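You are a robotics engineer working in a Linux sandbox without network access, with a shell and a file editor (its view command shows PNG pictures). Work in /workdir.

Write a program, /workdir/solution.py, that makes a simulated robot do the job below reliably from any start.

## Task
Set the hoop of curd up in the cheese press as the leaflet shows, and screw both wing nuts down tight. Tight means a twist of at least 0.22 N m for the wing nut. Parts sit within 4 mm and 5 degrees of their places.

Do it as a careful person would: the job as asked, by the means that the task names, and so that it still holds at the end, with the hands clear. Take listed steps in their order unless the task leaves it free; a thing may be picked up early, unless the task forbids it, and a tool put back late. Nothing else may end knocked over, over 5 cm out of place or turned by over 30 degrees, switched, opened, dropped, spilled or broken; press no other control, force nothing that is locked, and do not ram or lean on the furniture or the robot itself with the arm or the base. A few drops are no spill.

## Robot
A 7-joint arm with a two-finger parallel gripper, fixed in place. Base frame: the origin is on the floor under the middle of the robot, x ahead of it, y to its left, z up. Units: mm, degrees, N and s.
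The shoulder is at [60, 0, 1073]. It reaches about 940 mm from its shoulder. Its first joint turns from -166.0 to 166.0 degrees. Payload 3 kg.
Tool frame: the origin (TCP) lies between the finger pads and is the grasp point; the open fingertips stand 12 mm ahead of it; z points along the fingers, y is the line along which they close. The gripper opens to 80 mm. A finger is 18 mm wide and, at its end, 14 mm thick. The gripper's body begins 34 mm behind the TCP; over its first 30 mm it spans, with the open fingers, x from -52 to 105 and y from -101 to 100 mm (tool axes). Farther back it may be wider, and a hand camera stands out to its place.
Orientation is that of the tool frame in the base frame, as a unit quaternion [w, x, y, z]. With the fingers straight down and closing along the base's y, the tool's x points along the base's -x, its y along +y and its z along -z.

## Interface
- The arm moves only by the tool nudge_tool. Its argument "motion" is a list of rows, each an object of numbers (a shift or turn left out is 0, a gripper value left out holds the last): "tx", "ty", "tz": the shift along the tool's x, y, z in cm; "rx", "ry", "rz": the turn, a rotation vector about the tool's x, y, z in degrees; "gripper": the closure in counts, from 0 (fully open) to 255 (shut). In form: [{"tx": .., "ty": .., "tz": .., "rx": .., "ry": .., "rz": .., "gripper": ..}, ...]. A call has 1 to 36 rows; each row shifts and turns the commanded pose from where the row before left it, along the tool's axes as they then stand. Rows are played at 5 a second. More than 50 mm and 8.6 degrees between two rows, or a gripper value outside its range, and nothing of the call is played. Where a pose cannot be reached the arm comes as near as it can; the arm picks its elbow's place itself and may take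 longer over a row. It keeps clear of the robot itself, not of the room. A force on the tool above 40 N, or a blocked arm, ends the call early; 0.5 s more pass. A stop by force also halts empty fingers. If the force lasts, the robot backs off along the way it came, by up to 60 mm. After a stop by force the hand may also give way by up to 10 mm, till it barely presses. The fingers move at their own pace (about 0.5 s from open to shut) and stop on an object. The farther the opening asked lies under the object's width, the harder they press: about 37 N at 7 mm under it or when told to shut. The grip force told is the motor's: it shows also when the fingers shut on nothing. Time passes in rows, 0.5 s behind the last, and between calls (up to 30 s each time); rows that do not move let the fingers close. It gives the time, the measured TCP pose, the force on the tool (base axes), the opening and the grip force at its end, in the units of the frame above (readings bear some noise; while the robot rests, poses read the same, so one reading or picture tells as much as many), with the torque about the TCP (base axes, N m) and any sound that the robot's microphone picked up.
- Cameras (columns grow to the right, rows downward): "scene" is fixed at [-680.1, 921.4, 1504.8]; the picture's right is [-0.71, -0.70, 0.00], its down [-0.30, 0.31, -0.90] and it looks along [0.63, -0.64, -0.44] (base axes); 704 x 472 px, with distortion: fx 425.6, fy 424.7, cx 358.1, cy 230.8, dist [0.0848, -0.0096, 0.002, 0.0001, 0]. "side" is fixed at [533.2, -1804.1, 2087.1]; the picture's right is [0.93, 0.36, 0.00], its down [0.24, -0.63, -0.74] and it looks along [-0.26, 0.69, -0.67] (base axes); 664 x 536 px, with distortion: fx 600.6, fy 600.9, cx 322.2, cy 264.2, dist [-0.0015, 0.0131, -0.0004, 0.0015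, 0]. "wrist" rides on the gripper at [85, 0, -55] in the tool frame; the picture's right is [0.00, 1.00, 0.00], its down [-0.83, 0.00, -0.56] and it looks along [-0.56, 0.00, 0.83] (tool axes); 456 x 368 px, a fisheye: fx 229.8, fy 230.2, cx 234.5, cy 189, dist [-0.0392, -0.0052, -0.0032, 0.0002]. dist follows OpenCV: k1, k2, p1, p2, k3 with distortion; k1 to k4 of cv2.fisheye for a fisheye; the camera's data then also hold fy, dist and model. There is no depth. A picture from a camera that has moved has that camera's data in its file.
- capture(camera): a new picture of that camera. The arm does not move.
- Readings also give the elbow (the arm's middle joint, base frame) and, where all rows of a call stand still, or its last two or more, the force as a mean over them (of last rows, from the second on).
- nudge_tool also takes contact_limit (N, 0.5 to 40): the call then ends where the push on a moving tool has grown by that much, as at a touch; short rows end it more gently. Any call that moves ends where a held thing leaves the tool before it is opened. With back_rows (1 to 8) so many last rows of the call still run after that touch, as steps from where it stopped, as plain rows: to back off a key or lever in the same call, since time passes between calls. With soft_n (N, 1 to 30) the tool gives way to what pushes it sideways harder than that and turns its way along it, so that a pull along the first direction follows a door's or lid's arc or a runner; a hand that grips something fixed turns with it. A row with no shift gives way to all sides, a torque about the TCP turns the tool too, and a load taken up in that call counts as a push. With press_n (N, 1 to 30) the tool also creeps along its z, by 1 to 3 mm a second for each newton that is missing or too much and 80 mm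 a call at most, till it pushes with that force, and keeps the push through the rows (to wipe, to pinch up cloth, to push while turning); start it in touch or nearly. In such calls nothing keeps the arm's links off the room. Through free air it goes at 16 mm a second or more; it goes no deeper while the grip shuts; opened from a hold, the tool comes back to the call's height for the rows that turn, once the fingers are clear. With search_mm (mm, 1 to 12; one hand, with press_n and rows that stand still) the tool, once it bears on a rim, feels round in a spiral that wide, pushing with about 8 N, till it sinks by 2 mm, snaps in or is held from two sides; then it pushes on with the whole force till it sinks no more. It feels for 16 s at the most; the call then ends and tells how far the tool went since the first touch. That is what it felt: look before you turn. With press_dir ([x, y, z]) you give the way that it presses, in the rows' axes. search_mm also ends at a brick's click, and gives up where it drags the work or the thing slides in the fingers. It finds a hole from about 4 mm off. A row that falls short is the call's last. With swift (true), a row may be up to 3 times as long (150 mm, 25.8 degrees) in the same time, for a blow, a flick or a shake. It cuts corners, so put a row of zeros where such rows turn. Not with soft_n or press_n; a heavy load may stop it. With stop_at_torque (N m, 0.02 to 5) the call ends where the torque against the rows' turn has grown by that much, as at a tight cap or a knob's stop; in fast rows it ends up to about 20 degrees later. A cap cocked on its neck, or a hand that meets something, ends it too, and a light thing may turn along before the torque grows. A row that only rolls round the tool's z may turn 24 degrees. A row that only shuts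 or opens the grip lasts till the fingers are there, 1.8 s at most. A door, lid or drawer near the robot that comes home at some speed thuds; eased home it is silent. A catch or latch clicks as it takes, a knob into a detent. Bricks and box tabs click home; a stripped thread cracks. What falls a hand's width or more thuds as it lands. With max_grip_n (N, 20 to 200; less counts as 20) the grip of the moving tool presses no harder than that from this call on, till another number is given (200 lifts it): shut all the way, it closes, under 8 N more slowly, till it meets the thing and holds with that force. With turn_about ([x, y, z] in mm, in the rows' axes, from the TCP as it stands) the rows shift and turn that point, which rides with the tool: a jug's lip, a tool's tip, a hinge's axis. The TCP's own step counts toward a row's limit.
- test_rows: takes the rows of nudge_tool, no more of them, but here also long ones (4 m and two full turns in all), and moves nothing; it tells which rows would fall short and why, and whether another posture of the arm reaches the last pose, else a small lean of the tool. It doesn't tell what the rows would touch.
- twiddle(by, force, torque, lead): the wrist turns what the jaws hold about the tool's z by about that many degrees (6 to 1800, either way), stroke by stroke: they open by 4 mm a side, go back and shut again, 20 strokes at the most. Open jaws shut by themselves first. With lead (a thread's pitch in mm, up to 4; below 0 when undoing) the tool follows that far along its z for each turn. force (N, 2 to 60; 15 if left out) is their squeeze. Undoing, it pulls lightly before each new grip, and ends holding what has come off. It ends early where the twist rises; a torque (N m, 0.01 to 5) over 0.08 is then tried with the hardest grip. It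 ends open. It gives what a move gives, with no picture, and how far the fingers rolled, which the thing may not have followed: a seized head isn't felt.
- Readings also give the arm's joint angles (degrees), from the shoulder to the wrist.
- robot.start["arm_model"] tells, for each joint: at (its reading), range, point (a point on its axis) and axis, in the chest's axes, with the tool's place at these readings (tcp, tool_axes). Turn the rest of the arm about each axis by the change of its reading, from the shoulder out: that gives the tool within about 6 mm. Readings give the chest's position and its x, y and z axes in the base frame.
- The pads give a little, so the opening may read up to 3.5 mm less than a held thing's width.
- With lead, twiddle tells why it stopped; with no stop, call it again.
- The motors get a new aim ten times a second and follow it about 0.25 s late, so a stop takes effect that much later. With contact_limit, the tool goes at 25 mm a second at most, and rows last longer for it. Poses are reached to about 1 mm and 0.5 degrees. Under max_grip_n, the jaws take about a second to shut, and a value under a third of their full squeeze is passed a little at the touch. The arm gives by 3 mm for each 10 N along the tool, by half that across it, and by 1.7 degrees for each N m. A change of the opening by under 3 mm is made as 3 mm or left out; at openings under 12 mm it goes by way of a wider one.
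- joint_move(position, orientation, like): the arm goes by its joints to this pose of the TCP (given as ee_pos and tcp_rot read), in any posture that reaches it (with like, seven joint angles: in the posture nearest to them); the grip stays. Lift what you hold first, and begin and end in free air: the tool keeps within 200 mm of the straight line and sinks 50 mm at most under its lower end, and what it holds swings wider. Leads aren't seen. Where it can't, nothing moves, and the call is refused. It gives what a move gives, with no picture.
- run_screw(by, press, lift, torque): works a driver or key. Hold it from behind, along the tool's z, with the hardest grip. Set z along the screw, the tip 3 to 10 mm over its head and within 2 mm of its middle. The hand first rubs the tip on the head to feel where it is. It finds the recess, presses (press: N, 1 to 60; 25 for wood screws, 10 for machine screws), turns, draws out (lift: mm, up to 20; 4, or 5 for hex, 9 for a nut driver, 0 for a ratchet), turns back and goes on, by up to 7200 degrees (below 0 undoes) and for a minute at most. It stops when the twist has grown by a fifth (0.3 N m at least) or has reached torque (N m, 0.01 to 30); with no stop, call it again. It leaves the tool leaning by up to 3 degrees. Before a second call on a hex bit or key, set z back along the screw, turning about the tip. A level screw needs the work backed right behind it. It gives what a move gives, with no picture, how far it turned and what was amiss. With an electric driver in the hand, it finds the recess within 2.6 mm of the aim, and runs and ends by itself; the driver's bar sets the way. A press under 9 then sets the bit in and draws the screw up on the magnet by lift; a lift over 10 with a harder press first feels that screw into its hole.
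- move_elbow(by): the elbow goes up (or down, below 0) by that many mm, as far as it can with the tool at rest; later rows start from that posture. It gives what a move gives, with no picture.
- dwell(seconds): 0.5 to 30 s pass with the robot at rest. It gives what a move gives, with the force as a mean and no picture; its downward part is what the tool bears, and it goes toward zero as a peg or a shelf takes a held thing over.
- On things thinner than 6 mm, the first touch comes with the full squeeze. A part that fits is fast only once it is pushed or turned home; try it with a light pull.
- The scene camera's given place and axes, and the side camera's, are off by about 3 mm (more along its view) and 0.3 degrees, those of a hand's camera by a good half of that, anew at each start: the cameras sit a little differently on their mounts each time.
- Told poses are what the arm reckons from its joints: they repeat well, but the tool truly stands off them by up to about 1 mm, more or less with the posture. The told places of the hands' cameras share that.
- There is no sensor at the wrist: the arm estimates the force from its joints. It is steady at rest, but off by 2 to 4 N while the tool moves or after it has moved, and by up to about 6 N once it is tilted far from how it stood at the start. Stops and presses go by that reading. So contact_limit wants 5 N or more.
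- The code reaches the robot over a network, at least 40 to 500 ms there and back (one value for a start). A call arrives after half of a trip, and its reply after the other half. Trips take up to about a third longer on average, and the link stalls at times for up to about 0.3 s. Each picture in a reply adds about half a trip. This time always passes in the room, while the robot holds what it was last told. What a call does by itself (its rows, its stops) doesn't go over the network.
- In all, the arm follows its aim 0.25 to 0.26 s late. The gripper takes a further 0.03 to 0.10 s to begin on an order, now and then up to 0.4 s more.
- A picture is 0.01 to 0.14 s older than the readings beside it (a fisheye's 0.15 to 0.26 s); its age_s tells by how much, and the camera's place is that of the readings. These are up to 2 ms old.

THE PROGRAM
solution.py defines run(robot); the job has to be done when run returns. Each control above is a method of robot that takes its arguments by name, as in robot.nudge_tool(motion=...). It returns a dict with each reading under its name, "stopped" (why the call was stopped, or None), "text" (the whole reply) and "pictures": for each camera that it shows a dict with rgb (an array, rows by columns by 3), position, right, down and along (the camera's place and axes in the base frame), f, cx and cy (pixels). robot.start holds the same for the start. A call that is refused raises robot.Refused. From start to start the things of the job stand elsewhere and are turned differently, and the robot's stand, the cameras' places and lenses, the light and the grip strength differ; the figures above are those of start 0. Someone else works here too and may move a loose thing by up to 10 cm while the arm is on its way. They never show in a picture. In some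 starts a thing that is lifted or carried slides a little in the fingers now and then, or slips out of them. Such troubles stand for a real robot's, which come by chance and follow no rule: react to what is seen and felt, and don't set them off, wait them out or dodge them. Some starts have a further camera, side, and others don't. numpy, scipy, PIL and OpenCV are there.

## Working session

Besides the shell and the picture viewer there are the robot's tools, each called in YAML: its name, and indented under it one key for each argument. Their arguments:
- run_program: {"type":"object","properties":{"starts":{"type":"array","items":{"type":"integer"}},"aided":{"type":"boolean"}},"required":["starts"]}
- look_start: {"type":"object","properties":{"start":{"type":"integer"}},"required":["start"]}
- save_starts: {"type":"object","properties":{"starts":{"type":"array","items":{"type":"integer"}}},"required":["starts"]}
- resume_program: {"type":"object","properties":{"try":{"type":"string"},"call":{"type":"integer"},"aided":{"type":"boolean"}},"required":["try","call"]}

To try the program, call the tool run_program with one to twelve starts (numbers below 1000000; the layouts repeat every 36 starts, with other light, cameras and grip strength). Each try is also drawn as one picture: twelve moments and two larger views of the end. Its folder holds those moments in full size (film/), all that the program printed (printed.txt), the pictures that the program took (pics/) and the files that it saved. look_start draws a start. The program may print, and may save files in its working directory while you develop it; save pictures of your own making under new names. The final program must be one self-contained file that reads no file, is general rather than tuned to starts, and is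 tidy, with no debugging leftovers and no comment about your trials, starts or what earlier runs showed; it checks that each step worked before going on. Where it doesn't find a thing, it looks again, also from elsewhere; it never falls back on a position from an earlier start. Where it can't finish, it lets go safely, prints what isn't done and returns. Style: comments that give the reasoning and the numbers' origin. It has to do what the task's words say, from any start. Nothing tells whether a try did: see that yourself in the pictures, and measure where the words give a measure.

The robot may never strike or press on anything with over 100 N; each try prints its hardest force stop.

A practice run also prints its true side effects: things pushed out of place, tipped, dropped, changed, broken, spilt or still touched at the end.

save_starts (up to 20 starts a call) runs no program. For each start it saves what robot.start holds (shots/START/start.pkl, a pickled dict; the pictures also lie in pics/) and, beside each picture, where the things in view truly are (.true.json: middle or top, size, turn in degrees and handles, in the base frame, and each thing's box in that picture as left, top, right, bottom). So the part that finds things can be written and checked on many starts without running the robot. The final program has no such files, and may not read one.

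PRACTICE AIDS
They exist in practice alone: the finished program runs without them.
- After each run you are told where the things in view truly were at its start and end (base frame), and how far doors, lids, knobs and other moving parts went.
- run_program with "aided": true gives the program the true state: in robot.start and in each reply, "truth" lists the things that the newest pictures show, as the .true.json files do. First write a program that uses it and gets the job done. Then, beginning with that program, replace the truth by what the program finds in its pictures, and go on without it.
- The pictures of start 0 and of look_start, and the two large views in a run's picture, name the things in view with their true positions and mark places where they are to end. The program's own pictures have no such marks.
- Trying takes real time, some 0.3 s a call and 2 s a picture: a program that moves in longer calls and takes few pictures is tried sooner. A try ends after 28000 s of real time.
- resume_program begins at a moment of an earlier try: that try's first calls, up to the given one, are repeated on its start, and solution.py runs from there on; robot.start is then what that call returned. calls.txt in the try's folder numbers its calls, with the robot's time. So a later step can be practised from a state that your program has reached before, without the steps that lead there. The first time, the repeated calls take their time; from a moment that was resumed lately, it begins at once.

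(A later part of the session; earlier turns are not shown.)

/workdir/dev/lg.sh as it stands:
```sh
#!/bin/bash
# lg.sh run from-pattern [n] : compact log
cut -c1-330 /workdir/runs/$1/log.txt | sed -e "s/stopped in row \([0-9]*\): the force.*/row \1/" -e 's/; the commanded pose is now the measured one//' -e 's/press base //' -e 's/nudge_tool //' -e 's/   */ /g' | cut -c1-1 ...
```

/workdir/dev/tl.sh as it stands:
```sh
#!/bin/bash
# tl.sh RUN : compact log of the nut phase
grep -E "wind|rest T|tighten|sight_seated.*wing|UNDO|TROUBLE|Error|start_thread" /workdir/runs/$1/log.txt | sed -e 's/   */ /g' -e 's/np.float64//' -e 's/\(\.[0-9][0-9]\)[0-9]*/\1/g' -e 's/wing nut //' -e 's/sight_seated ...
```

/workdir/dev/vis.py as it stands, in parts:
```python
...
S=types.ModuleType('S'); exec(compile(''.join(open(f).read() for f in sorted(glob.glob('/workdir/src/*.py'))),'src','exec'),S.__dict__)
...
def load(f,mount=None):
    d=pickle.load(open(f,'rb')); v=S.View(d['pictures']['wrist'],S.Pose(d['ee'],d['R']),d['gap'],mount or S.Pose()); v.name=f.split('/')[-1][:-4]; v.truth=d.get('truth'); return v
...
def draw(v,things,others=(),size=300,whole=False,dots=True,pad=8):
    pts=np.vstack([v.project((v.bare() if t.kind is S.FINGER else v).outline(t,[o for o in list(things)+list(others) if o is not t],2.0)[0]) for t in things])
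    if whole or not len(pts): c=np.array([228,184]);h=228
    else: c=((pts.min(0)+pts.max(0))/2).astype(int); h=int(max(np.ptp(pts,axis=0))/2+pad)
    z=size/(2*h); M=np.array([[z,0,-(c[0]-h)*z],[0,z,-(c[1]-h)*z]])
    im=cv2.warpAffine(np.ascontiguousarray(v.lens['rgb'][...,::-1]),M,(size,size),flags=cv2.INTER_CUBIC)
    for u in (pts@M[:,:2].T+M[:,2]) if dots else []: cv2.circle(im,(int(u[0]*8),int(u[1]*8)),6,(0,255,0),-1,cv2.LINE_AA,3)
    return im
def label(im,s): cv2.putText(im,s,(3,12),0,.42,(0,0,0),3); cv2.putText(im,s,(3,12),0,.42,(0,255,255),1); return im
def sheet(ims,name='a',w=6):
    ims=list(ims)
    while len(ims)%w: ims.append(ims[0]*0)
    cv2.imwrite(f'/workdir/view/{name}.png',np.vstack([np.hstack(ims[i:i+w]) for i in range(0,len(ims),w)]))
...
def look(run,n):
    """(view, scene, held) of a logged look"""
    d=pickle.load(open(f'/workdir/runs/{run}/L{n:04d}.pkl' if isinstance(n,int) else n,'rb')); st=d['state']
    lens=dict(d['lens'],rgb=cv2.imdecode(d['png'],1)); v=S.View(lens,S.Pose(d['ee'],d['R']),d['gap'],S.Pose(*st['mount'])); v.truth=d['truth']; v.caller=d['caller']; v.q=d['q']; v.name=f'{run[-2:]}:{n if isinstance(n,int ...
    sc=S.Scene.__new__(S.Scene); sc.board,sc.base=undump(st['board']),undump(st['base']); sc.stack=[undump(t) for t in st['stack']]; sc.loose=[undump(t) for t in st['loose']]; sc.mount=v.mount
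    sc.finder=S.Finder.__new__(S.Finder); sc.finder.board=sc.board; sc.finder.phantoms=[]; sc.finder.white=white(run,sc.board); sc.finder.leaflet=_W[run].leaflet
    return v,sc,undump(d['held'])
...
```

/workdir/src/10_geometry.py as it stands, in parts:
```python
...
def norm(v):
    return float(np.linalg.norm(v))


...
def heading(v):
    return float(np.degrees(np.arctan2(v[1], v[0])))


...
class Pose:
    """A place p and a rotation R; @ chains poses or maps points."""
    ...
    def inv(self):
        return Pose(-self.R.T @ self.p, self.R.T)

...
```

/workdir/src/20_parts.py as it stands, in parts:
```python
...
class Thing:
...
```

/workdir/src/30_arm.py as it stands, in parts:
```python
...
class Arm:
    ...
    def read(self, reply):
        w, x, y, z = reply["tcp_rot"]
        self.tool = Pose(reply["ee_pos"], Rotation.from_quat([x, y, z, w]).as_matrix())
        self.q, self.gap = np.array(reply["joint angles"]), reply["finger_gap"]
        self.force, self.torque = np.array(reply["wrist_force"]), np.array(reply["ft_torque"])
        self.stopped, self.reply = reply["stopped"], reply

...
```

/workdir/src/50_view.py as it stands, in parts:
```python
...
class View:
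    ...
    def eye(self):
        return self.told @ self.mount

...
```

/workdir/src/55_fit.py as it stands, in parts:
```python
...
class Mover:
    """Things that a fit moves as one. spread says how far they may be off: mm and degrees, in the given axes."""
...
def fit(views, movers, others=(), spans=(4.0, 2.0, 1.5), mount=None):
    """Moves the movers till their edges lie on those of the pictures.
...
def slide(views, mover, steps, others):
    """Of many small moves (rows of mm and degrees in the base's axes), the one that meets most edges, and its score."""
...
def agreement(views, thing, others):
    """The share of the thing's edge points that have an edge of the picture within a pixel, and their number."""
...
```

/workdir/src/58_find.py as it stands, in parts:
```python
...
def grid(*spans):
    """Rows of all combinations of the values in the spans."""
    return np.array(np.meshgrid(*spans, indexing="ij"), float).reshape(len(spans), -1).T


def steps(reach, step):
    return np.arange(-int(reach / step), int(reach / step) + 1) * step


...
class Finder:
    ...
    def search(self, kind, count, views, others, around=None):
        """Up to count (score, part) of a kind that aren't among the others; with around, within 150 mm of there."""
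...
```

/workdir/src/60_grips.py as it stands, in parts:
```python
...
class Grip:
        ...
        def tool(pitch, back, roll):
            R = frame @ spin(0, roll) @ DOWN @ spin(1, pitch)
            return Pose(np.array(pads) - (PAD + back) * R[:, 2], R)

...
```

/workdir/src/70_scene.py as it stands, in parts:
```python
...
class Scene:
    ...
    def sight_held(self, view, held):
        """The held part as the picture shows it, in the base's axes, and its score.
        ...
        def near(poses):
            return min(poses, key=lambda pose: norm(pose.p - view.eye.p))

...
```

```bash
cd /workdir/dev; export OMP_NUM_THREADS=1 OPENBLAS_NUM_THREADS=1; cat > t14.py <<'E'
from vis import *
import re
run=sys.argv[1]; lo,hi=int(sys.argv[2]),int(sys.argv[3])
L=open(f'/workdir/runs/{run}/log.txt').read().split('\n')
rod={int(l[1:5]) for l in L if 'sight_rod' in l}; cb={int(l[1:5]):l[14:].split()[1:3] for l in L if 'centre_bar' in l}
stops={int(l[1:5]):re.search(r'F (\[.*?\]) T (\[.*?\])',l).groups() for l in L if 'STOP' in l and 'contact_limit' in l}
for f in sorted(glob.glob(f'/workdir/runs/{run}/L*.pkl')):
    n=int(f[-8:-4])
    if not lo<=n<=hi or n in rod: continue
    v,sc,held=look(run,n)
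    if not held or held.kind is not S.BAR or v.caller!='look_at_held': continue
    t,score=sc.sight_held(v,held); B=sc.base.pose.inv()
    ends=B@(t.pose@[S.X*-82,S.X*82]); ends=ends[np.argsort(np.linalg.norm(sc.base.pose@ends-v.eye.p,axis=1))]
    if ends[0,2]>200: continue
    tr=[x for x in v.truth if x['name']=='cross bar']
    print(n,cb.get(n-3),'near',ends[0],'far',ends[1],'true z',tr and tr[0]['centre'][2]-752-8.85,[ (np.round(sc.base.pose.R.T@eval(stops[n-2][0]),1),np.round(sc.base.pose.R.T@eval(stops[n-2][1]),2)) if n-2 in stops else ''][0])
E
python3 t14.py 027_start78 240 1130; python3 t14.py 027_start92 100 400;  for s in 103 105 74 83 93 96; do python3 t14.py 027_start$s 100 400; done
```

```text
252 ['936', '0.0'] near [ 82.36  -0.6  180.16] far [-81.63  -0.05 177.9 ] true z 179.15 (array([-1.8,  1.5, -1.8]), array([ 0.09, -0.21,  0.23]))
271 ['936', '0.0'] near [ 82.01  -0.31 179.91] far [-81.98   0.15 177.85] true z 179.15 
280 ['936', '0.4'] near [ 82.08   0.08 180.13] far [-81.91  -1.29 179.31] true z 180.15 
299 ['936', '-0.4'] near [ 81.82   0.03 181.31] far [-82.18   0.53 181.16] true z 181.15 (array([0.8, 0.8, 0.6]), array([0.13, 0.04, 0.29]))
346 ['936', '0.0'] near [ 81.79  -0.72 180.32] far [-82.21   0.05 180.77] true z 181.15 (array([-1.4, -0. ,  0.8]), array([-0.03,  0.  ,  0.17]))
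365 ['936', '0.0'] near [ 81.56  -0.72 180.25] far [-82.44  -0.11 180.8 ] true z 181.15 (array([-0.6,  0.1,  1.1]), array([-0.06, -0.04,  0.  ]))
384 ['936', '0.4'] near [ 82.67   0.22 180.13] far [-81.31  -1.22 177.91] true z 179.15 (array([-0.4, -2.1, -0.9]), array([ 0.19, -0.01,  0.14]))
403 ['936', '-0.4'] near [ 81.53  -0.21 180.06] far [-82.47   0.2  180.85] true z 181.15 (array([-1. ,  0.7,  1.5]), array([-0.09,  0.02,  0.11]))
450 ['936', '0.0'] near [ 81.49  -2.82 180.32] far [-82.51  -1.89 180.51] true z 181.15 (array([0.2, 3.9, 0.1]), array([ 0.1 , -0.04,  0.05]))
469 ['936', '0.0'] near [ 82.04  -0.92 182.06] far [-81.96  -0.95 182.27] true z 182.15 (array([-1.1, -0.9,  0.8]), array([ 0.03, -0.16, -0.03]))
484 ['936', '0.4'] near [ 81.87  -0.69 180.14] far [-82.12  -2.04 180.81] true z 181.15 (array([-0.1,  2.8,  0.5]), array([-0.11, -0.13, -0.32]))
503 ['936', '-0.4'] near [ 81.72  -0.29 180.2 ] far [-82.28   0.15 181.3 ] true z 181.15 (array([0.7, 0.3, 1.1]), array([ 0.06, -0.01,  0.31]))
549 ['935', '0.0'] near [ 82.27  -0.54 180.04] far [-81.73  -0.08 180.61] true z 181.15 (array([-0.9,  0.6,  1.9]), array([ 0.03, -0.04,  0.17]))
568 ['935', '0.0'] near [ 81.91  -0.61 178.55] far [-82.08  -0.1  180.96] true z 180.15 
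586 ['935', '0.4'] near [ 81.79  -0.49 180.13] far [-82.2   -2.1  181.06] true z 181.15 (array([-1. ,  2. ,  0.8]), array([-0.05, -0.11, -0.02]))
605 ['935', '-0.4'] near [ 81.89  -0.05 181.  ] far [-82.11   0.29 181.46] true z 181.15 (array([-0.8, -4.5, -1.6]), array([0.03, 0.06, 0.3 ]))
609 None near [283.48  98.1   27.45] far [119.54 101.46  24.35] true z 27.15 
675 ['935', '0.0'] near [ 82.45  -0.14 180.28] far [-81.54   0.34 178.17] true z 179.15 
681 ['935', '0.0'] near [ 82.44  -0.32 180.33] far [-81.52   0.29 176.89] true z 178.15 
690 ['935', '0.4'] near [ 82.22  -0.   180.31] far [-81.78  -0.02 180.45] true z 181.15 (array([0.6, 0.4, 0.6]), array([ 0.09, -0.16,  0.14]))
702 ['935', '-0.4'] near [ 82.12   0.04 180.23] far [-81.88   0.9  181.11] true z 181.15 (array([-1.1,  0.3, -0. ]), array([ 0.05, -0.31,  0.18]))
748 ['936', '0.0'] near [ 82.78  -0.41 181.79] far [-81.22  -0.42 182.02] true z 182.15 (array([ 1.1, -3.3,  2.3]), array([ 0.08, -0.06,  0.23]))
760 ['936', '0.0'] near [ 81.47  -0.22 181.53] far [-82.52  -0.15 182.49] true z 182.15 (array([ 3. , -1.3,  0.1]), array([0.06, 0.19, 0.23]))
779 ['936', '0.4'] near [ 82.08   0.12 179.9 ] far [-81.89  -1.34 177.23] true z 179.15 
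798 ['936', '-0.4'] near [ 81.72   0.44 179.03] far [-82.26   0.53 181.53] true z 180.15 (array([0. , 0.6, 1.1]), array([0.06, 0.11, 0.19]))
841 ['935', '0.0'] near [ 81.84  -0.2  180.05] far [-82.16  -0.3  180.88] true z 181.15 (array([-0.1, -0.5,  1.9]), array([-0.02,  0.04,  0.05]))
860 ['935', '0.0'] near [ 82.28   0.   180.2 ] far [-81.7   -0.26 177.24] true z 179.15 
869 ['935', '0.4'] near [ 82.02   0.06 180.12] far [-81.97  -0.66 178.28] true z 179.15 (array([0.1, 1.1, 3.5]), array([-0.18, -0.12,  0.07]))
888 ['935', '-0.4'] near [ 81.98   0.12 180.4 ] far [-82.01   0.86 180.86] true z 181.15 (array([-0.4, -1.2,  2. ]), array([ 0.15, -0.15,  0.11]))
935 ['936', '0.0'] near [ 81.64  -0.46 179.8 ] far [-82.36  -0.1  180.57] true z 181.15 (array([-1.1, -3.2,  0.6]), array([-0.06,  0.04,  0.17]))
941 ['936', '0.0'] near [ 82.3   -0.04 180.06] far [-81.7    0.12 180.45] true z 181.15 (array([-2.3, -2.5, -0.1]), array([ 0.05, -0.18,  0.05]))
953 ['936', '0.4'] near [ 82.03  -0.02 179.89] far [-81.95  -1.49 178.02] true z 179.15 
972 ['936', '-0.4'] near [ 82.12   0.27 179.75] far [-81.88   0.67 180.72] true z 181.15 (array([ 0.2, -0.5,  1.2]), array([-0.08,  0.02,  0.38]))
976 None near [284.15  95.08  25.32] far [120.2   97.82  22.09] true z 24.15 
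1040 ['936', '0.0'] near [ 81.96  -0.51 180.09] far [-82.03  -0.51 177.96] true z 179.15 
1049 ['936', '0.0'] near [ 81.62  -0.23 180.18] far [-82.37   0.11 181.3 ] true z 181.15 
1067 ['936', '0.4'] near [ 82.02  -0.11 180.98] far [-81.97  -1.86 180.99] true z 181.15 (array([0.3, 1. , 1.7]), array([0.09, 0.06, 0.18]))
1086 ['936', '-0.4'] near [ 81.56   0.07 180.65] far [-82.44   0.58 180.99] true z 181.15 (array([ 0.6, -0.7,  1.7]), array([0.23, 0.17, 0.23]))
1129 ['935', '0.0'] near [ 81.54  -1.15 177.55] far [-82.46  -0.94 176.81] true z 177.15 
144 None near [117.7  106.61  24.04] far [281.69 105.69  24.85] true z 25.15 
203 ['936', '0.0'] near [-81.     0.24 177.91] far [ 82.98  -0.21 180.53] true z 179.15 
222 ['936', '0.0'] near [-82.33  -0.29 180.05] far [ 81.64  -0.19 177.24] true z 179.15 (array([ 1.3,  1.2, -1.7]), array([-0.11,  0.18,  0.12]))
234 ['936', '0.4'] near [-82.03   0.01 176.39] far [ 81.96   1.57 176.8 ] true z 177.15 
163 None near [117.01 105.32  24.6 ] far [281.01 105.13  24.6 ] true z 25.15 
204 ['936', '0.0'] near [-81.55  -0.27 176.72] far [ 82.45  -0.2  176.3 ] true z 176.15 
179 None near [118.47 103.8   24.71] far [282.46 103.04  25.9 ] true z 25.15 
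211 ['936', '0.0'] near [-81.94  -0.26 176.78] far [ 82.06  -0.44 176.61] true z 177.15 
152 None near [117.31 107.14  25.18] far [281.31 107.56  25.63] true z 26.15 
210 ['936', '0.0'] near [-81.39  -0.17 178.17] far [ 82.61   0.29 176.87] true z 178.15 
212 ['935', '0.0'] near [ 81.87  -0.37 176.87] far [-82.13  -0.49 176.82] true z 176.15 
139 None near [117.   106.41  24.58] far [280.99 104.92  24.72] true z 25.15 
174 ['936', '0.0'] near [-82.     0.61 176.72] far [ 82.     0.51 176.37] true z 177.15 
127 None near [114.81 105.24  23.05] far [278.81 105.06  22.97] true z 24.15 
176 ['936', '0.0'] near [-82.35  -0.03 175.62] far [ 81.64  -0.07 176.95] true z 177.15 
```

```bash
cd /workdir/dev; export OMP_NUM_THREADS=1 OPENBLAS_NUM_THREADS=1; cat drift.py; python3 drift.py 027_start78 | cut -c1-150 | awk 'NR%4==0' | tail -32; ../dev/tl.sh 027_start78 | tail -42
```

```text
# drift.py RUN... : true offsets of the stack from the base after each step (aided runs)
from vis import *
for run in sys.argv[1:]:
    fs=sorted(glob.glob(f'/workdir/runs/{run}/L*.pkl')); last=None; print(run)
    for f in fs:
        d=pickle.load(open(f,'rb')); T={}
        for x in d['truth'] or []: T.setdefault(x['name'],x)
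        n=len(d['state']['stack'])
        if 'press base' not in T or n<3 or d['caller'] not in('sits_right','sight_nut'): continue
        b=T['press base']; R=S.spin(2,b['yaw'])
        s=' '.join(f"{k.split()[-1][:4]}{np.round((R.T@(np.array(T[k]['centre'])-b['centre']))[:2]).astype(int).tolist()}" for k in('drip pan','drain cup','cheese hoop','pusher block') if k in T and S.norm(np.subtract(T[k]['centre'],b['centre'])[:2])<20).replace(', ',',')
        if f==fs[-1] or n!=last or n>=11: print('  ',f[-8:-4],n,b['centre'][:2],b['yaw'],s) if n in(5,6,10,11,12) and (n<11 or s!=ls) else 0
        last=n; ls=s
   1267 10 [552.0, 374.0] -44.0 pan[0,-3] cup[-1,-5] hoop[-2,-6] bloc[-1,-8]
   1392 12 [551.0, 374.0] -44.0 pan[1,-2] cup[-1,-5] hoop[0,-6] bloc[0,-7]
[1423 2026.1] wind (1800, 22.5, 0) -> None T[-0.04, -0.04, 0.24] F[-0.2 -1.2 0.7] gap 18.9 q7 -75.3 
[1431 2036.1] see score 0.48 tilt1.8/0 err[-0.5 -0.2 -0.9] dyaw0.9 in press [-82.4 0. 209.3] 
[1438 2045.6] see score 0.51 tilt1.9/0 err[-0.2 -1. -0.7] dyaw1.5 in press [ 82.9 1.7 209.8] 
[1448 2067.8] wind (72, 2.0, 22.0) -> None T[-0.08, 0.22, 0.31] F[ 0.3 -0.8 1.3] gap 21.9 q7 24.1 
[1453 2084.3] wind (72, 2.0, 22.0) -> None T[-0.02, 0.23, 0.18] F[-0.1 1.7 -0.7] gap 22.3 q7 -80.3 
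[1454 2094.8] wind (72, 2.0, 22.0) -> None T[-0.1, 0.13, 0.33] F[2.1 1.9 1.6] gap 22.3 q7 -10.3 
[1457 2098.7] wind (12, 2.0, 22.0) -> None T[-0.13, 0.09, 0.3] F[2.5 0.9 1.3] gap 22.3 q7 1.0 
[1460 2111.9] wind (72, 2.0, 22.0) -> None T[0.02, 0.17, 0.41] F[-0.3 -0.5 1.7] gap 22.4 q7 -102.8 
[1463 2116.3] wind (12, 2.0, 22.0) -> None T[-0.11, 0.06, 0.23] F[-0.6 -0.3 -0.9] gap 23.0 q7 -91.3 
[1464 2118.1] wind (72, 2.0, 22.0) -> 6.19 T[-0.13, 0.15, 0.36] F[3. 1.3 0.3] gap 19.7 q7 -85.2  0.35 0.31 0.35 0.38 0.34 0.33
[1477 2142.6] wind (72, 2.0, 22.0) -> None T[0.07, 0.1, 0.26] F[-0.3 -1.4 0.7] gap 23.0 q7 -12.3 
[1478 2146.5] wind (72, 2.0, 22.0) -> 28.79 T[0.01, 0.26, 0.35] F[ 0.3 -0.9 -0.2] gap 23.1 q7 15.6  0.34 0.35 0.35 0.35 0.38 0.37
[1493 2175.6] wind (72, 2.0, 22.0) -> 64.06 T[0.02, 0.07, 0.38] F[ 1.1 -0.4 1. ] gap 19.7 q7 -92.9  0.36 0.33 0.29 0.31 0.28 0.33
[1508 2193.2] wind (12, 2.0, 22.0) -> 3.26 T[-0.18, 0.16, 0.35] F[-0.2 1.2 1.4] gap 19.7 q7 -86.2  0.32 0.34 0.38 0.37 0.41 0.44
[1523 2211.5] wind (12, 2.0, 22.0) -> 12.00 T[0.06, 0.16, 0.49] F[ 0.2 -1.5 1.9] gap 20.4 q7 -71.5  0.46 0.48 0.45 0.46 0.44 0.45
[1538 2230.2] wind (12, 2.0, 22.0) -> 7.56 T[-0.19, 0.16, 0.46] F[1.2 0.3 1.4] gap 20.6 q7 -60.3  0.45 0.5 0.5 0.47 0.49 0.49
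[1553 2248.8] wind (12, 2.0, 22.0) -> 11.83 T[-0.23, -0.03, 0.53] F[-1.3 0. 3.2] gap 20.6 q7 -45.6  0.5 0.5 0.47 0.47 0.44 0.43
[1568 2266.7] wind (12, 2.0, 22.0) -> 5.02 T[0.08, 0.17, 0.49] F[-0.1 -1.2 2.7] gap 21.1 q7 -37.1  0.48 0.62
[1575 2275.6] tighten 546.74 cpu1.8
[1582 2284.2] see score 0.57 tilt0.6/0 err[-0.5 -0.5 -1.1] dyaw-0.1 in press [-82.6 0.1 209.6] 
[1589 2304.2] wind (12, 2.0, 22.0) -> None T[-0.09, 0.3, 0.15] F[1.3 0.3 0.1] gap 22.1 q7 -49.7 
[1590 2310.0] wind (72, 2.0, 22.0) -> 28.62 T[0.06, 0.38, 0.38] F[ 2.1 -1.2 0.3] gap 20.4 q7 -23.3  0.4 0.41 0.38 0.43 0.45 0.44
[1605 2328.7] wind (12, 2.0, 22.0) -> 12.09 T[-0.15, -0.07, 0.49] F[-1.5 -0.7 -0.2] gap 20.4 q7 -8.7  0.43 0.42 0.41 0.44 0.4 0.42
[1620 2347.0] wind (12, 2.0, 22.0) -> None T[0.04, 0.03, 0.37] F[-0.6 -1.6 -0.2] gap 20.4 q7 5.2 
[1623 2351.7] wind (12, 2.0, 22.0) -> 11.58 T[-0.14, 0.16, 0.46] F[ 0. 0. -1.7] gap 20.4 q7 16.0  0.45 0.46 0.44 0.43 0.4 0.38
[1638 2370.1] wind (12, 2.0, 22.0) -> 8.43 T[0.1, 0.07, 0.25] F[-0.6 -1. 1.1] gap 23.1 q7 27.4  0.24 0.2 0.24 0.23 0.2 0.2
[1651 2388.7] wind (72, 2.0, 22.0) -> 17.64 T[-0.23, 0.42, 0.35] F[1.3 0.3 0.9] gap 20.6 q7 47.6  0.36 0.35 0.39 0.37 0.32 0.35
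[1667 2411.2] wind (12, 2.0, 22.0) -> 11.12 T[-0.21, 0.27, 0.4] F[0. 0.3 1.2] gap 22.1 q7 -104.6  0.43 0.43 0.4 0.43 0.4 0.44
[1682 2429.9] wind (12, 2.0, 22.0) -> None T[-0.22, 0.19, 0.45] F[-0.5 0.3 -0.3] gap 22.3 q7 -90.0 
[1685 2434.3] wind (12, 2.0, 22.0) -> None T[-0.05, 0.01, 0.38] F[-0.2 -0.1 0.7] gap 22.3 q7 -78.5 
[1688 2438.3] wind (12, 2.0, 22.0) -> 6.24 T[-0.11, 0.18, 0.37] F[ 1.1 -0.7 1.8] gap 22.3 q7 -72.7  0.37 0.4 0.43 0.39 0.39 0.37
[1703 2457.0] wind (12, 2.0, 22.0) -> 12.36 T[-0.06, 0.08, 0.21] F[0.2 0. 0.4] gap 19.9 q7 -57.9  0.14 0.14 0.13 0.11 0.06 0.07
[1716 2476.1] wind (72, 2.0, 22.0) -> 20.77 T[-0.19, 0.15, 0.4] F[-0.7 0.2 -0.3] gap 20.6 q7 -34.4  0.39 0.42 0.45 0.46 0.47 0.43
[1731 2493.8] wind (12, 2.0, 22.0) -> 3.64 T[-0.17, -0.05, 0.46] F[-1.4 1. 0.2] gap 20.2 q7 -27.5  0.47 0.5 0.5 0.49 0.5 0.49
[1746 2512.9] wind (12, 2.0, 22.0) -> None T[-0.2, 0.12, 0.39] F[-1.1 1.1 0.7] gap 20.6 q7 -13.2 
[1749 2517.5] wind (12, 2.0, 22.0) -> 11.21 T[0.06, 0.03, 0.39] F[-1.1 -1.6 1.7] gap 20.4 q7 -2.3  0.4 0.47 0.53 0.5 0.51 0.52
[1764 2535.1] wind (12, 2.0, 22.0) -> 2.65 T[-0.09, 0.27, 0.41] F[-0.2 -0.5 0.7] gap 22.4 q7 3.6  0.38 0.39 0.34 0.36 0.34 0.38
[1777 2550.8] wind (72, 2.0, 22.0) -> 2.18 T[0.0, 0.29, 0.37] F[ 0. -1.4 0.9] gap 20.4 q7 9.3  0.36 0.46 0.49 0.5 0.56 0.67
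[1792 2569.2] tighten 247.59 cpu2.4
[1799 2579.3] see score 0.60 tilt1.2/0 err[-0. -0.8 0.1] dyaw-0.3 in press [ 83.1 0.1 208.9] 
[1805 2593.4] wind (72, 2.0, 22.0) -> 13.22 T[0.06, 0.22, 1.22] F[ 2.1 -0.8 2. ] gap 21.1 q7 -49.9  1.25
[1810 2600.0] tighten 16.22 
```

```bash
cd /workdir/dev; export OMP_NUM_THREADS=1 OPENBLAS_NUM_THREADS=1; cat > t15.py <<'E'
from vis import *
run=sys.argv[1]; last=None
for f in sorted(glob.glob(f'/workdir/runs/{run}/L*.pkl')):
    d=pickle.load(open(f,'rb')); T={}
    for x in d['truth'] or []: T.setdefault(x['name'],x)
    if 'press base' not in T or 'cheese hoop' not in T or len(d['state']['stack'])<3: continue
    b=T['press base']; s=(b['centre'],b['yaw'],T['cheese hoop']['centre'][:2],T.get('drain cup',{}).get('centre',[0,0])[:2])
    k=np.r_[s[0],s[2]]
    if last is None or np.abs(k-last).max()>1.5: print(f[-8:-4],d['caller'],len(d['state']['stack']),s); last=k
E
python3 t15.py 027_start78; ../dev/lg.sh 027_start78 'done cross bar' 100 | grep -v "^ [a-z]" | cut -c1-165 | head -50
```

```text
0068 sits_right 3 ([555.0, 378.0, 862.0], -45.0, [299.0, 530.0], [554.0, 378.0])
0115 sits_right 3 ([555.0, 378.0, 862.0], -45.0, [554.0, 379.0], [554.0, 379.0])
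0352 look_at_held 5 ([555.0, 378.0, 862.0], -45.0, [553.0, 377.0], [554.0, 378.0])
0508 look_at_held 5 ([554.0, 377.0, 862.0], -45.0, [551.0, 375.0], [552.0, 376.0])
0748 look_at_held 5 ([553.0, 376.0, 862.0], -45.0, [550.0, 373.0], [550.0, 374.0])
0878 look_at_held 5 ([553.0, 375.0, 862.0], -44.0, [548.0, 372.0], [549.0, 373.0])
1244 sits_right 9 ([552.0, 374.0, 862.0], -44.0, [548.0, 370.0], [548.0, 371.0])
1619 tighten 12 ([551.0, 373.0, 862.0], -45.0, [546.0, 369.0], [547.0, 370.0])
[1135 1472.4] put_in ==== done cross bar cpu5.0
[1135 1472.4] decide spring tilt0 at[360.8 -94.6 3. ] lean0 pitch0 cost0.0 gap35 press=True steps1 
[1139 1479.8] relocate spring tilt0.0/0 err[-0.7 -0.6 -0.4] moved 1.4 
[1145 1489.4] pick gap 17.7 F[-0.8 -0.1 0.8] 
[1146 1490.8] {} STOP stopped in row 4: the held thing left the tool F [-0.6, 1.3, 1.8] T [-0.12, 0.01, 0.15] gap 0.0 q [ 25. 28. -19. 114. 13. 39. 28.]
[1150 1495.9] sight_press False tilt0.0/0 err[-1.2 -1.6 -0.2] dyaw-0.8 
[1150 1495.9] sight_seated score 0.00 spring tilt0.0/90 err[ 30.7 253.2 180.8] in press [ 82. 0. 163.] 
[1154 1503.3] sight_press True tilt0.0/0 err[ 0.1 -0.3 -0.4] dyaw-0.8 
[1154 1503.3] sight_seated score 0.06 spring tilt0.8/90 err[ 32.1 254.5 181.7] in press [ 82. -0. 164.1] 
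[1158 1509.9] sight_press True tilt0.0/0 err[-0.3 -2.1 -0.4] dyaw-0.3 
[1158 1509.9] sight_seated score 0.08 spring tilt4.7/90 err[ 30.4 250.7 178.6] in press [ 81.9 0.3 161.1] 
[1158 1509.9] sits_right False 
[1158 1509.9] put_in TROUBLE the spring isn't in the fingers
[1171 1529.5] sight_press True tilt0.0/0 err[ 1.4 -1. -0.2] dyaw-0.2 
[1171 1529.5] survey 
[1171 1529.5] decide spring tilt90 at[380.1 -83.5 -3.4] lean0 pitch90 cost9.2 gap35 press=True steps1 
[1175 1537.0] relocate spring tilt90.0/90 err[-0.4 -0.9 -0.9] moved 1.4 
[1179 1544.5] pick gap 16.8 F[0.7 1.3 0.4] 
[1182 1553.7] sight_held score 0.62 spring tilt0.6/180 err[ 0.5 -0.8 -1.5] slid [-2.4 0. -0.6 -0. -0.5 0.1] 
[1182 1553.7] sight_press True tilt0.0/0 err[ 0. -0.5 -0.8] dyaw0.0 
[1189 1565.2] lower True off [ 0.3 -0.5 1.5 -0.2 -0.5 0. ] F[-0.3 3. -0.6] gap 16.8 q[ 68. 43. -3. 96. -74. 103. -40.] 
[1194 1570.9] sight_press True tilt0.0/0 err[-1.5 1.2 -0.3] dyaw-0.5 
[1194 1570.9] sight_seated score 0.56 spring tilt0.6/179 err[-0. 0.3 1.3] in press [ 81.9 0.2 170.6] 
[1194 1570.9] put_in ==== done spring 
[1194 1570.9] decide spring tilt75 at[ 77.3 -167.3 -5.4] lean6 pitch70 cost7.6 gap35 press=True steps1 
[1198 1581.2] relocate spring tilt90.0/90 err[-0.2 -0.9 -0.9] moved 2.0 
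[1198 1581.2] decide spring tilt90 at[ 76.7 -168.2 -3.7] lean4 pitch90 cost10.2 gap35 press=True steps1 
[1201 1585.2] relocate spring tilt90.0/90 err[ 0.1 -1. -1.1] moved 0.4 
[1206 1593.8] pick gap 16.7 F[ 0.7 -0.5 0.7] cpu2.3
[1209 1602.1] sight_held score 0.69 spring tilt0.2/0 err[-0.9 -0.1 -1.1] slid [-1.2 -1.4 0. 0.1 0.3 0.1] 
[1209 1602.1] sight_press True tilt0.1/0 err[-0.6 -2.7 -0.8] dyaw-0.6 
[1212 1606.6] {'contact_limit': 6} STOP row 5
[1213 1617.2] {'press_n': 3, 'search_mm': 4} STOP None F [4.1, -3.2, -3.4] T [0.18, 0.36, 0.74] gap 16.7 q [ 16. 39. -7. 103. 88. 97. 38.]
[1214 1618.3] lower True off [-1.2 2. -0.3 -0.1 -0.1 0. ] F[ 3.3 -1.1 -5.2] gap 16.7 q[ 16. 39. -7. 103. 88. 97. 38.] 
[1219 1623.9] sight_press True tilt0.0/0 err[-1.6 -1.9 -0.4] dyaw-0.4 
[1219 1623.9] sight_seated score 0.52 spring tilt0.8/0 err[-0.7 -0.4 -0.5] in press [-82.1 -0.1 172. ] 
[1219 1623.9] put_in ==== done spring cpu3.0
[1219 1623.9] decide collar tilt0 at[205.9 -37.4 15.8] lean0 pitch0 cost0.0 gap41 press=True steps1 
[1223 1631.6] relocate collar tilt0.0/0 err[-1.9 -0.2 -0. ] moved 2.1 
[1227 1639.2] pick gap 23.0 F[-0.5 0. 1.1] 
[1230 1644.5] sight_held score 0.66 collar tilt0.7/0 err[-1. 0.4 0.5] slid [ 0. -0.8 -0.1 -0.1 -0.1 -0. ] 
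[1230 1644.5] sight_press True tilt0.0/0 err[-0.5 -2.6 -0.2] dyaw-0.3 
[1237 1652.9] {'contact_limit': 6} STOP row 4
[1238 1661.7] {'press_n': 3, 'search_mm': 4} STOP stopped in row 2: it sank and bears again, or is held from two sides F [-1.2, -0.5, 0.4] T [-0.12, 0.01, 0.43] gap 
[1239 1663.1] lower True off [-0.3 2.6 -0.1 -0. -0.1 0. ] F[0.6 0.4 1. ] gap 23.0 q[ 76. 21. -34. 111. 16. 52. 79.] 
[1244 1668.6] sight_press True tilt0.0/0 err[-1. -2.1 -0.3] dyaw-0.5 
[1244 1668.6] sight_seated score 0.62 collar tilt4.3/3 err[-0.2 -1.5 -1.5] in press [ 82.3 -1. 196.8] 
[1244 1668.6] put_in ==== done collar 
[1244 1668.6] decide collar tilt0 at[151. -37.5 15.6] lean0 pitch0 cost0.0 gap41 press=True steps1 
[1248 1675.2] relocate collar tilt0.0/0 err[-1.7 -0.1 -0.3] moved 2.2 
```

```bash
cd /workdir/dev; export OMP_NUM_THREADS=1 OPENBLAS_NUM_THREADS=1; cat > t16.py <<'E'
from vis import *
run=sys.argv[1]; lo,hi=int(sys.argv[2]),int(sys.argv[3]); show=[int(a) for a in sys.argv[4:]]
L=open(f'/workdir/runs/{run}/log.txt').read().split('\n')
rod=[int(l[1:5]) for l in L if 'sight_rod' in l]; B=None; ims=[]
for n in rod:
    if not lo<=n<=hi: continue
    v,sc,held=look(run,n); B=B or sc.base.pose.inv()
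    bar,score=sc.sight_held(v,held); near=lambda ps:min(ps,key=lambda p:S.norm(p.p-v.eye.p))
    hole=S.Thing(S.HOLE,near(bar.pose@S.Pose(S.X*x) for x in(-82,82))); r=S.Thing(S.ROD_END,near(sc.base.pose@S.Pose((x,0,220)) for x in(-82,82)))
    for t,h in((hole,[sc.base]),(r,[hole])):
        t.pose+=S.slide([v],S.Mover([t],1),S.grid(*[S.steps(2.5,.25)]*2,*[[0]]*4),h)[0][:3]; S.fit([v],[S.Mover([t],(1,1,0,0,0,0))],h,(2,1.5))
    T=B@v.tool
    print(n,'tool',T.p,'yaw %.2f'%S.heading(T.R[:,1]),'hole in tool',(v.tool.inv()@hole.pose.p)[:2],'hole',(B@hole.pose.p)[:2],'rod',(B@r.pose.p)[:2],'ag %.2f %.2f'%(S.agreement([v],hole,[sc.base])[0],S.agreement([v],r,[hole])[0]))
    if n in show:
        ims+=[label(draw(v,[hole,r],[sc.base],size=330,dots=d,pad=0),str(n)) for d in(0,1)]
if ims: sheet(ims,w=4)
E
python3 t16.py 027_start78 200 345 230 236 242 267
```

```text
218 tool [ -0.2   -1.19 239.44] yaw -90.25 hole in tool [76.84 -0.95] hole [82.88 -0.6 ] rod [81.86 -1.21] ag 0.75 0.47
221 tool [ -1.4   -1.97 238.54] yaw -89.74 hole in tool [76.52 -0.81] hole [81.61 -0.73] rod [82.75 -1.3 ] ag 0.72 0.58
224 tool [ -0.83  -1.97 238.74] yaw -89.79 hole in tool [76.58 -1.07] hole [82.1  -0.64] rod [82.27 -1.22] ag 0.74 0.51
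227 tool [ -0.27  -1.83 239.54] yaw -90.13 hole in tool [76.19 -0.8 ] hole [82.36 -1.18] rod [81.77 -1.23] ag 0.78 0.48
230 tool [ -0.76  -2.32 239.04] yaw -90.20 hole in tool [76.36 -0.85] hole [81.96 -1.68] rod [82.08 -1.44] ag 0.76 0.52
236 tool [ -0.62  -2.19 199.64] yaw -90.20 hole in tool [76.29 -1.84] hole [82.07 -0.55] rod [82.51 -1.62] ag 0.40 0.57
239 tool [ -0.2   -3.18 200.44] yaw -90.13 hole in tool [76.62 -0.48] hole [82.94 -2.86] rod [82.42 -1.63] ag 0.41 0.52
242 tool [ -1.19  -2.34 200.04] yaw -89.75 hole in tool [78.22 -1.02] hole [83.5  -0.91] rod [82.43 -1.68] ag 0.13 0.55
245 tool [ -0.41  -1.84 199.64] yaw -89.66 hole in tool [78.14  0.14] hole [84.17 -1.47] rod [82.36 -1.8 ] ag 0.20 0.55
248 tool [ -1.05  -1.06 199.74] yaw -90.11 hole in tool [77.52 -0.34] hole [82.94 -0.83] rod [81.91 -1.57] ag 0.14 0.58
255 tool [ -0.77  -1.2  199.34] yaw -89.90 hole in tool [78.4  -0.01] hole [83.98 -1.01] rod [82.23 -1.64] ag 0.13 0.60
258 tool [ -0.41  -1.13 200.54] yaw -89.99 hole in tool [78.39 -0.05] hole [84.12 -1.06] rod [82.4  -1.31] ag 0.11 0.52
261 tool [ -0.98  -1.27 200.54] yaw -89.97 hole in tool [77.8 -0.4] hole [82.9 -0.8] rod [82.17 -1.52] ag 0.13 0.59
264 tool [ -1.05  -1.2  200.44] yaw -89.97 hole in tool [79.98  0.35] hole [85.05 -1.48] rod [82.12 -1.46] ag 0.12 0.62
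267 tool [ -1.26  -1.13 199.64] yaw -89.85 hole in tool [78.7  -0.12] hole [83.6  -0.72] rod [82.3  -1.35] ag 0.13 0.61
274 tool [ -0.84  -0.99 195.94] yaw -89.69 hole in tool [78.42  0.08] hole [83.45 -0.51] rod [82.4 -1.3] ag 0.43 0.56
277 tool [ -1.19  -1.63 199.34] yaw -89.18 hole in tool [78.98  0.5 ] hole [83.76 -0.84] rod [82.35 -1.37] ag 0.10 0.59
283 tool [ -1.12  -1.56 197.04] yaw -88.94 hole in tool [78.95  0.69] hole [83.69 -0.63] rod [82.23 -1.21] ag 0.10 0.61
286 tool [ -0.84  -0.71 199.34] yaw -89.61 hole in tool [76.92 -0.  ] hole [81.91 -0.12] rod [82.1  -1.07] ag 0.66 0.57
289 tool [ -1.12  -0.57 200.34] yaw -89.44 hole in tool [81.11  1.71] hole [85.98 -1.37] rod [82.48 -1.15] ag 0.16 0.60
292 tool [ -1.05  -0.5  200.24] yaw -89.55 hole in tool [79.57  0.99] hole [84.4  -0.74] rod [82.37 -0.95] ag 0.11 0.59
295 tool [ -1.12  -0.43 200.24] yaw -89.57 hole in tool [79.72  1.  ] hole [84.44 -0.75] rod [82.37 -0.89] ag 0.09 0.58
311 tool [ -1.12   1.28 239.64] yaw -89.84 hole in tool [77.11 -0.4 ] hole [81.94  1.99] rod [81.76 -0.46] ag 0.79 0.51
314 tool [ -1.26  -1.12 239.24] yaw -89.77 hole in tool [77.01 -0.25] hole [81.63 -0.4 ] rod [82.34 -0.66] ag 0.72 0.58
317 tool [ -0.34  -1.76 238.64] yaw -89.71 hole in tool [77.03 -0.4 ] hole [82.37 -0.91] rod [81.94 -0.68] ag 0.72 0.53
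320 tool [ -0.34  -1.76 238.64] yaw -89.82 hole in tool [77.02 -0.61] hole [82.35 -0.85] rod [81.99 -0.68] ag 0.73 0.52
323 tool [ -1.18  -2.18 238.94] yaw -89.31 hole in tool [76.86 -0.38] hole [81.57 -0.68] rod [82.09 -0.73] ag 0.70 0.56
330 tool [  0.01  -1.84 200.94] yaw -89.71 hole in tool [77.38 -0.92] hole [83.19 -0.47] rod [82.15 -1.06] ag 0.40 0.55
333 tool [ -1.26  -1.98 200.24] yaw -89.31 hole in tool [79.1 -0.4] hole [83.86 -0.43] rod [81.95 -0.98] ag 0.11 0.57
336 tool [ -0.77  -1.2  199.94] yaw -89.50 hole in tool [78.67  0.11] hole [83.94 -0.53] rod [82.27 -0.91] ag 0.37 0.54
339 tool [ -1.33  -0.92 199.84] yaw -89.68 hole in tool [79.35  0.27] hole [83.95 -0.69] rod [82.19 -0.89] ag 0.17 0.62
342 tool [ -1.12  -1.13 199.94] yaw -89.67 hole in tool [78.59 -0.38] hole [83.45 -0.12] rod [82.24 -0.86] ag 0.13 0.57
```

View /workdir/view/a.png

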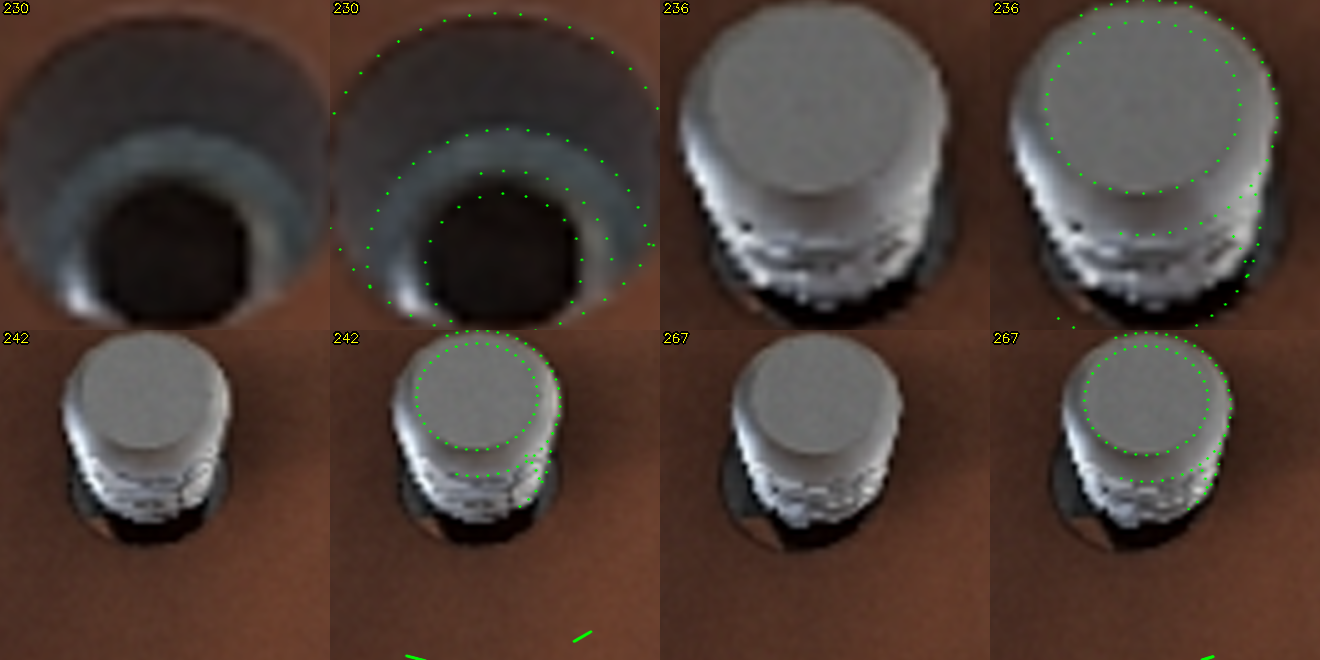

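```bash
cd /workdir/dev; export OMP_NUM_THREADS=1 OPENBLAS_NUM_THREADS=1; cat > t16.py <<'E'
from vis import *
run=sys.argv[1]; lo,hi=int(sys.argv[2]),int(sys.argv[3]); show=[int(a) for a in sys.argv[4:]]
L=open(f'/workdir/runs/{run}/log.txt').read().split('\n')
rod=[int(l[1:5]) for l in L if 'sight_rod' in l]; B=None; ims=[]; print(run)
for n in rod:
    if not lo<=n<=hi: continue
    v,sc,held=look(run,n); B=B or sc.base.pose.inv()
    bar,score=sc.sight_held(v,held); near=lambda ps:min(ps,key=lambda p:S.norm(p.p-v.eye.p))
    hole=S.Thing(S.HOLE,near(bar.pose@S.Pose(S.X*x) for x in(-82,82))); r=S.Thing(S.ROD_END,near(sc.base.pose@S.Pose((x,0,220)) for x in(-82,82)))
    h0,r0=hole.pose.p,r.pose.p
    def go(t,h,reach=2.5):
        t.pose+=S.slide([v],S.Mover([t],1),S.grid(*[S.steps(reach,.25)]*2,*[[0]]*4),h)[0][:3]; S.fit([v],[S.Mover([t],(1,1,0,0,0,0))],h,(2,1.5)); return S.agreement([v],t,h)
    ar=go(r,[hole]); base=S.Thing(S.BASE,sc.base.pose+(r.pose.p-r0)); ah=go(hole,[base],1.5); 
    T=B@v.tool
    print(n,'z%.0f'%(B@bar.pose.p)[2],'tool',T.p[:2],'rod',(B@r.pose.p)[:2],'rod-hole',(B.R@(r.pose.p-hole.pose.p))[:2],'rod-bar',(B.R@(r.pose.p-h0))[:2],'ag %.2f/%d %.2f/%d'%(*ah,*ar))
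    if n in show: ims+=[label(draw(v,[hole,r],[base],size=330,pad=0),str(n))]
if ims: sheet(ims,w=4)
E
python3 t16.py 027_start78 200 270 230 236 242 267; for s in 92 103 105 74 ; do python3 t16.py 027_start$s 100 400 | awk 'NR==1 || NR%2==0'; done
```

```text
027_start78
218 z224 tool [-0.2  -1.19] rod [82.06 -1.25] rod-hole [-0.83 -0.65] rod-bar [-0.87 -0.56] ag 0.75/66 0.47/25
221 z223 tool [-1.4  -1.97] rod [82.77 -1.3 ] rod-hole [ 1.16 -0.57] rod-bar [ 1.12 -0.49] ag 0.72/66 0.57/35
224 z223 tool [-0.83 -1.97] rod [82.27 -1.22] rod-hole [ 0.17 -0.58] rod-bar [ 0.14 -0.51] ag 0.74/66 0.51/31
227 z223 tool [-0.27 -1.83] rod [81.76 -1.23] rod-hole [-0.6  -0.04] rod-bar [-0.65  0.03] ag 0.78/66 0.48/26
230 z223 tool [-0.76 -2.32] rod [82.17 -1.46] rod-hole [0.21 0.22] rod-bar [0.17 0.3 ] ag 0.76/66 0.52/32
236 z184 tool [-0.62 -2.19] rod [82.51 -1.62] rod-hole [-0.94  0.43] rod-bar [ 0.06 -0.1 ] ag 0.08/60 0.57/87
239 z184 tool [-0.2  -3.18] rod [82.42 -1.63] rod-hole [-0.46  1.23] rod-bar [-0.35  0.9 ] ag 0.53/24 0.52/86
242 z184 tool [-1.19 -2.34] rod [82.43 -1.68] rod-hole [-0.68  0.26] rod-bar [ 0.49 -0.28] ag 0.11/63 0.55/86
245 z184 tool [-0.41 -1.84] rod [82.36 -1.8 ] rod-hole [-2.1   0.45] rod-bar [-0.14 -0.98] ag 0.04/52 0.55/86
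248 z184 tool [-1.05 -1.06] rod [81.91 -1.57] rod-hole [ 0.16 -1.13] rod-bar [ 0.16 -1.  ] ag 0.51/23 0.58/87
255 z184 tool [-0.77 -1.2 ] rod [82.23 -1.64] rod-hole [ 0.33 -1.5 ] rod-bar [ 0.04 -0.97] ag 0.59/27 0.60/86
258 z185 tool [-0.41 -1.13] rod [82.4  -1.31] rod-hole [ 0.11 -1.44] rod-bar [-0.12 -0.92] ag 0.67/26 0.52/86
261 z185 tool [-0.98 -1.27] rod [82.17 -1.52] rod-hole [ 0.46 -1.26] rod-bar [ 0.49 -0.98] ag 0.61/27 0.59/86
264 z185 tool [-1.05 -1.2 ] rod [82.12 -1.46] rod-hole [ 0.54 -1.23] rod-bar [ 0.57 -0.99] ag 0.61/27 0.62/87
267 z184 tool [-1.26 -1.13] rod [82.3  -1.35] rod-hole [ 0.55 -1.47] rod-bar [ 0.36 -0.97] ag 0.67/27 0.61/87
027_start92
168 z223 tool [ 2.31 -1.16] rod [-81.63   0.63] rod-hole [-1.01  0.61] rod-bar [-1.02  0.71] ag 0.44/115 0.59/30
174 z223 tool [ 1.18 -0.88] rod [-81.09   1.42] rod-hole [0.81 0.26] rod-bar [0.83 0.31] ag 0.46/115 0.49/24
180 z224 tool [1.54 0.18] rod [-81.56   0.73] rod-hole [-0.03 -0.22] rod-bar [-0.03 -0.15] ag 0.46/114 0.59/27
190 z184 tool [ 0.63 -1.32] rod [-81.1    0.66] rod-hole [1.02 1.12] rod-bar [0.96 0.98] ag 0.14/66 0.60/88
196 z183 tool [ 0.63 -1.46] rod [-81.22   0.81] rod-hole [ 2.79 -0.21] rod-bar [1.2  0.32] ag 0.00/50 0.58/89
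206 z182 tool [ 1.55 -1.81] rod [-81.33   0.8 ] rod-hole [0.28 1.16] rod-bar [0.18 1.12] ag 0.24/73 0.57/91
212 z183 tool [ 0.7  -1.25] rod [-81.09   0.69] rod-hole [ 1.65 -0.42] rod-bar [1.57 0.41] ag 0.04/54 0.60/88
218 z184 tool [ 0.42 -1.1 ] rod [-81.14   0.88] rod-hole [ 1.86 -0.21] rod-bar [1.33 0.32] ag 0.00/50 0.59/88
228 z184 tool [ 0.7  -1.67] rod [-81.1    0.92] rod-hole [1.25 1.01] rod-bar [1.18 1.04] ag 0.19/68 0.63/89
027_start103
186 z223 tool [ 1.99 -1.19] rod [-82.2    0.82] rod-hole [-1.21  2.03] rod-bar [-1.25  2.05] ag 0.75/64 0.62/23
192 z223 tool [1.29 1.36] rod [-81.71   1.21] rod-hole [ 0.37 -0.04] rod-bar [ 0.38 -0.04] ag 0.72/64 0.50/29
201 z184 tool [ 1.28 -0.06] rod [-82.27   0.89] rod-hole [-0.12  0.85] rod-bar [-0.29  0.96] ag 0.61/24 0.56/81
027_start105
202 z223 tool [1.72 1.2 ] rod [-81.85   0.34] rod-hole [-0.15 -0.3 ] rod-bar [-0.1  -0.22] ag 0.68/66 0.49/33
027_start74
175 z224 tool [0.95 1.49] rod [-82.51   0.54] rod-hole [-0.29  0.59] rod-bar [-0.23  0.85] ag 0.44/116 0.63/29
181 z223 tool [1.17 1.56] rod [-82.41   0.61] rod-hole [-0.3   0.65] rod-bar [-0.23  0.89] ag 0.44/116 0.55/28
187 z224 tool [1.02 1.98] rod [-82.39   0.63] rod-hole [-0.47 -0.41] rod-bar [-0.43 -0.18] ag 0.47/116 0.62/30
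197 z184 tool [0.95 1.78] rod [-82.36   0.76] rod-hole [ 0.52 -0.51] rod-bar [0.22 0.28] ag 0.14/65 0.57/89
203 z184 tool [1.59 1.57] rod [-82.05   0.45] rod-hole [-0.44  0.74] rod-bar [-0.4   0.92] ag 0.25/78 0.54/89
```

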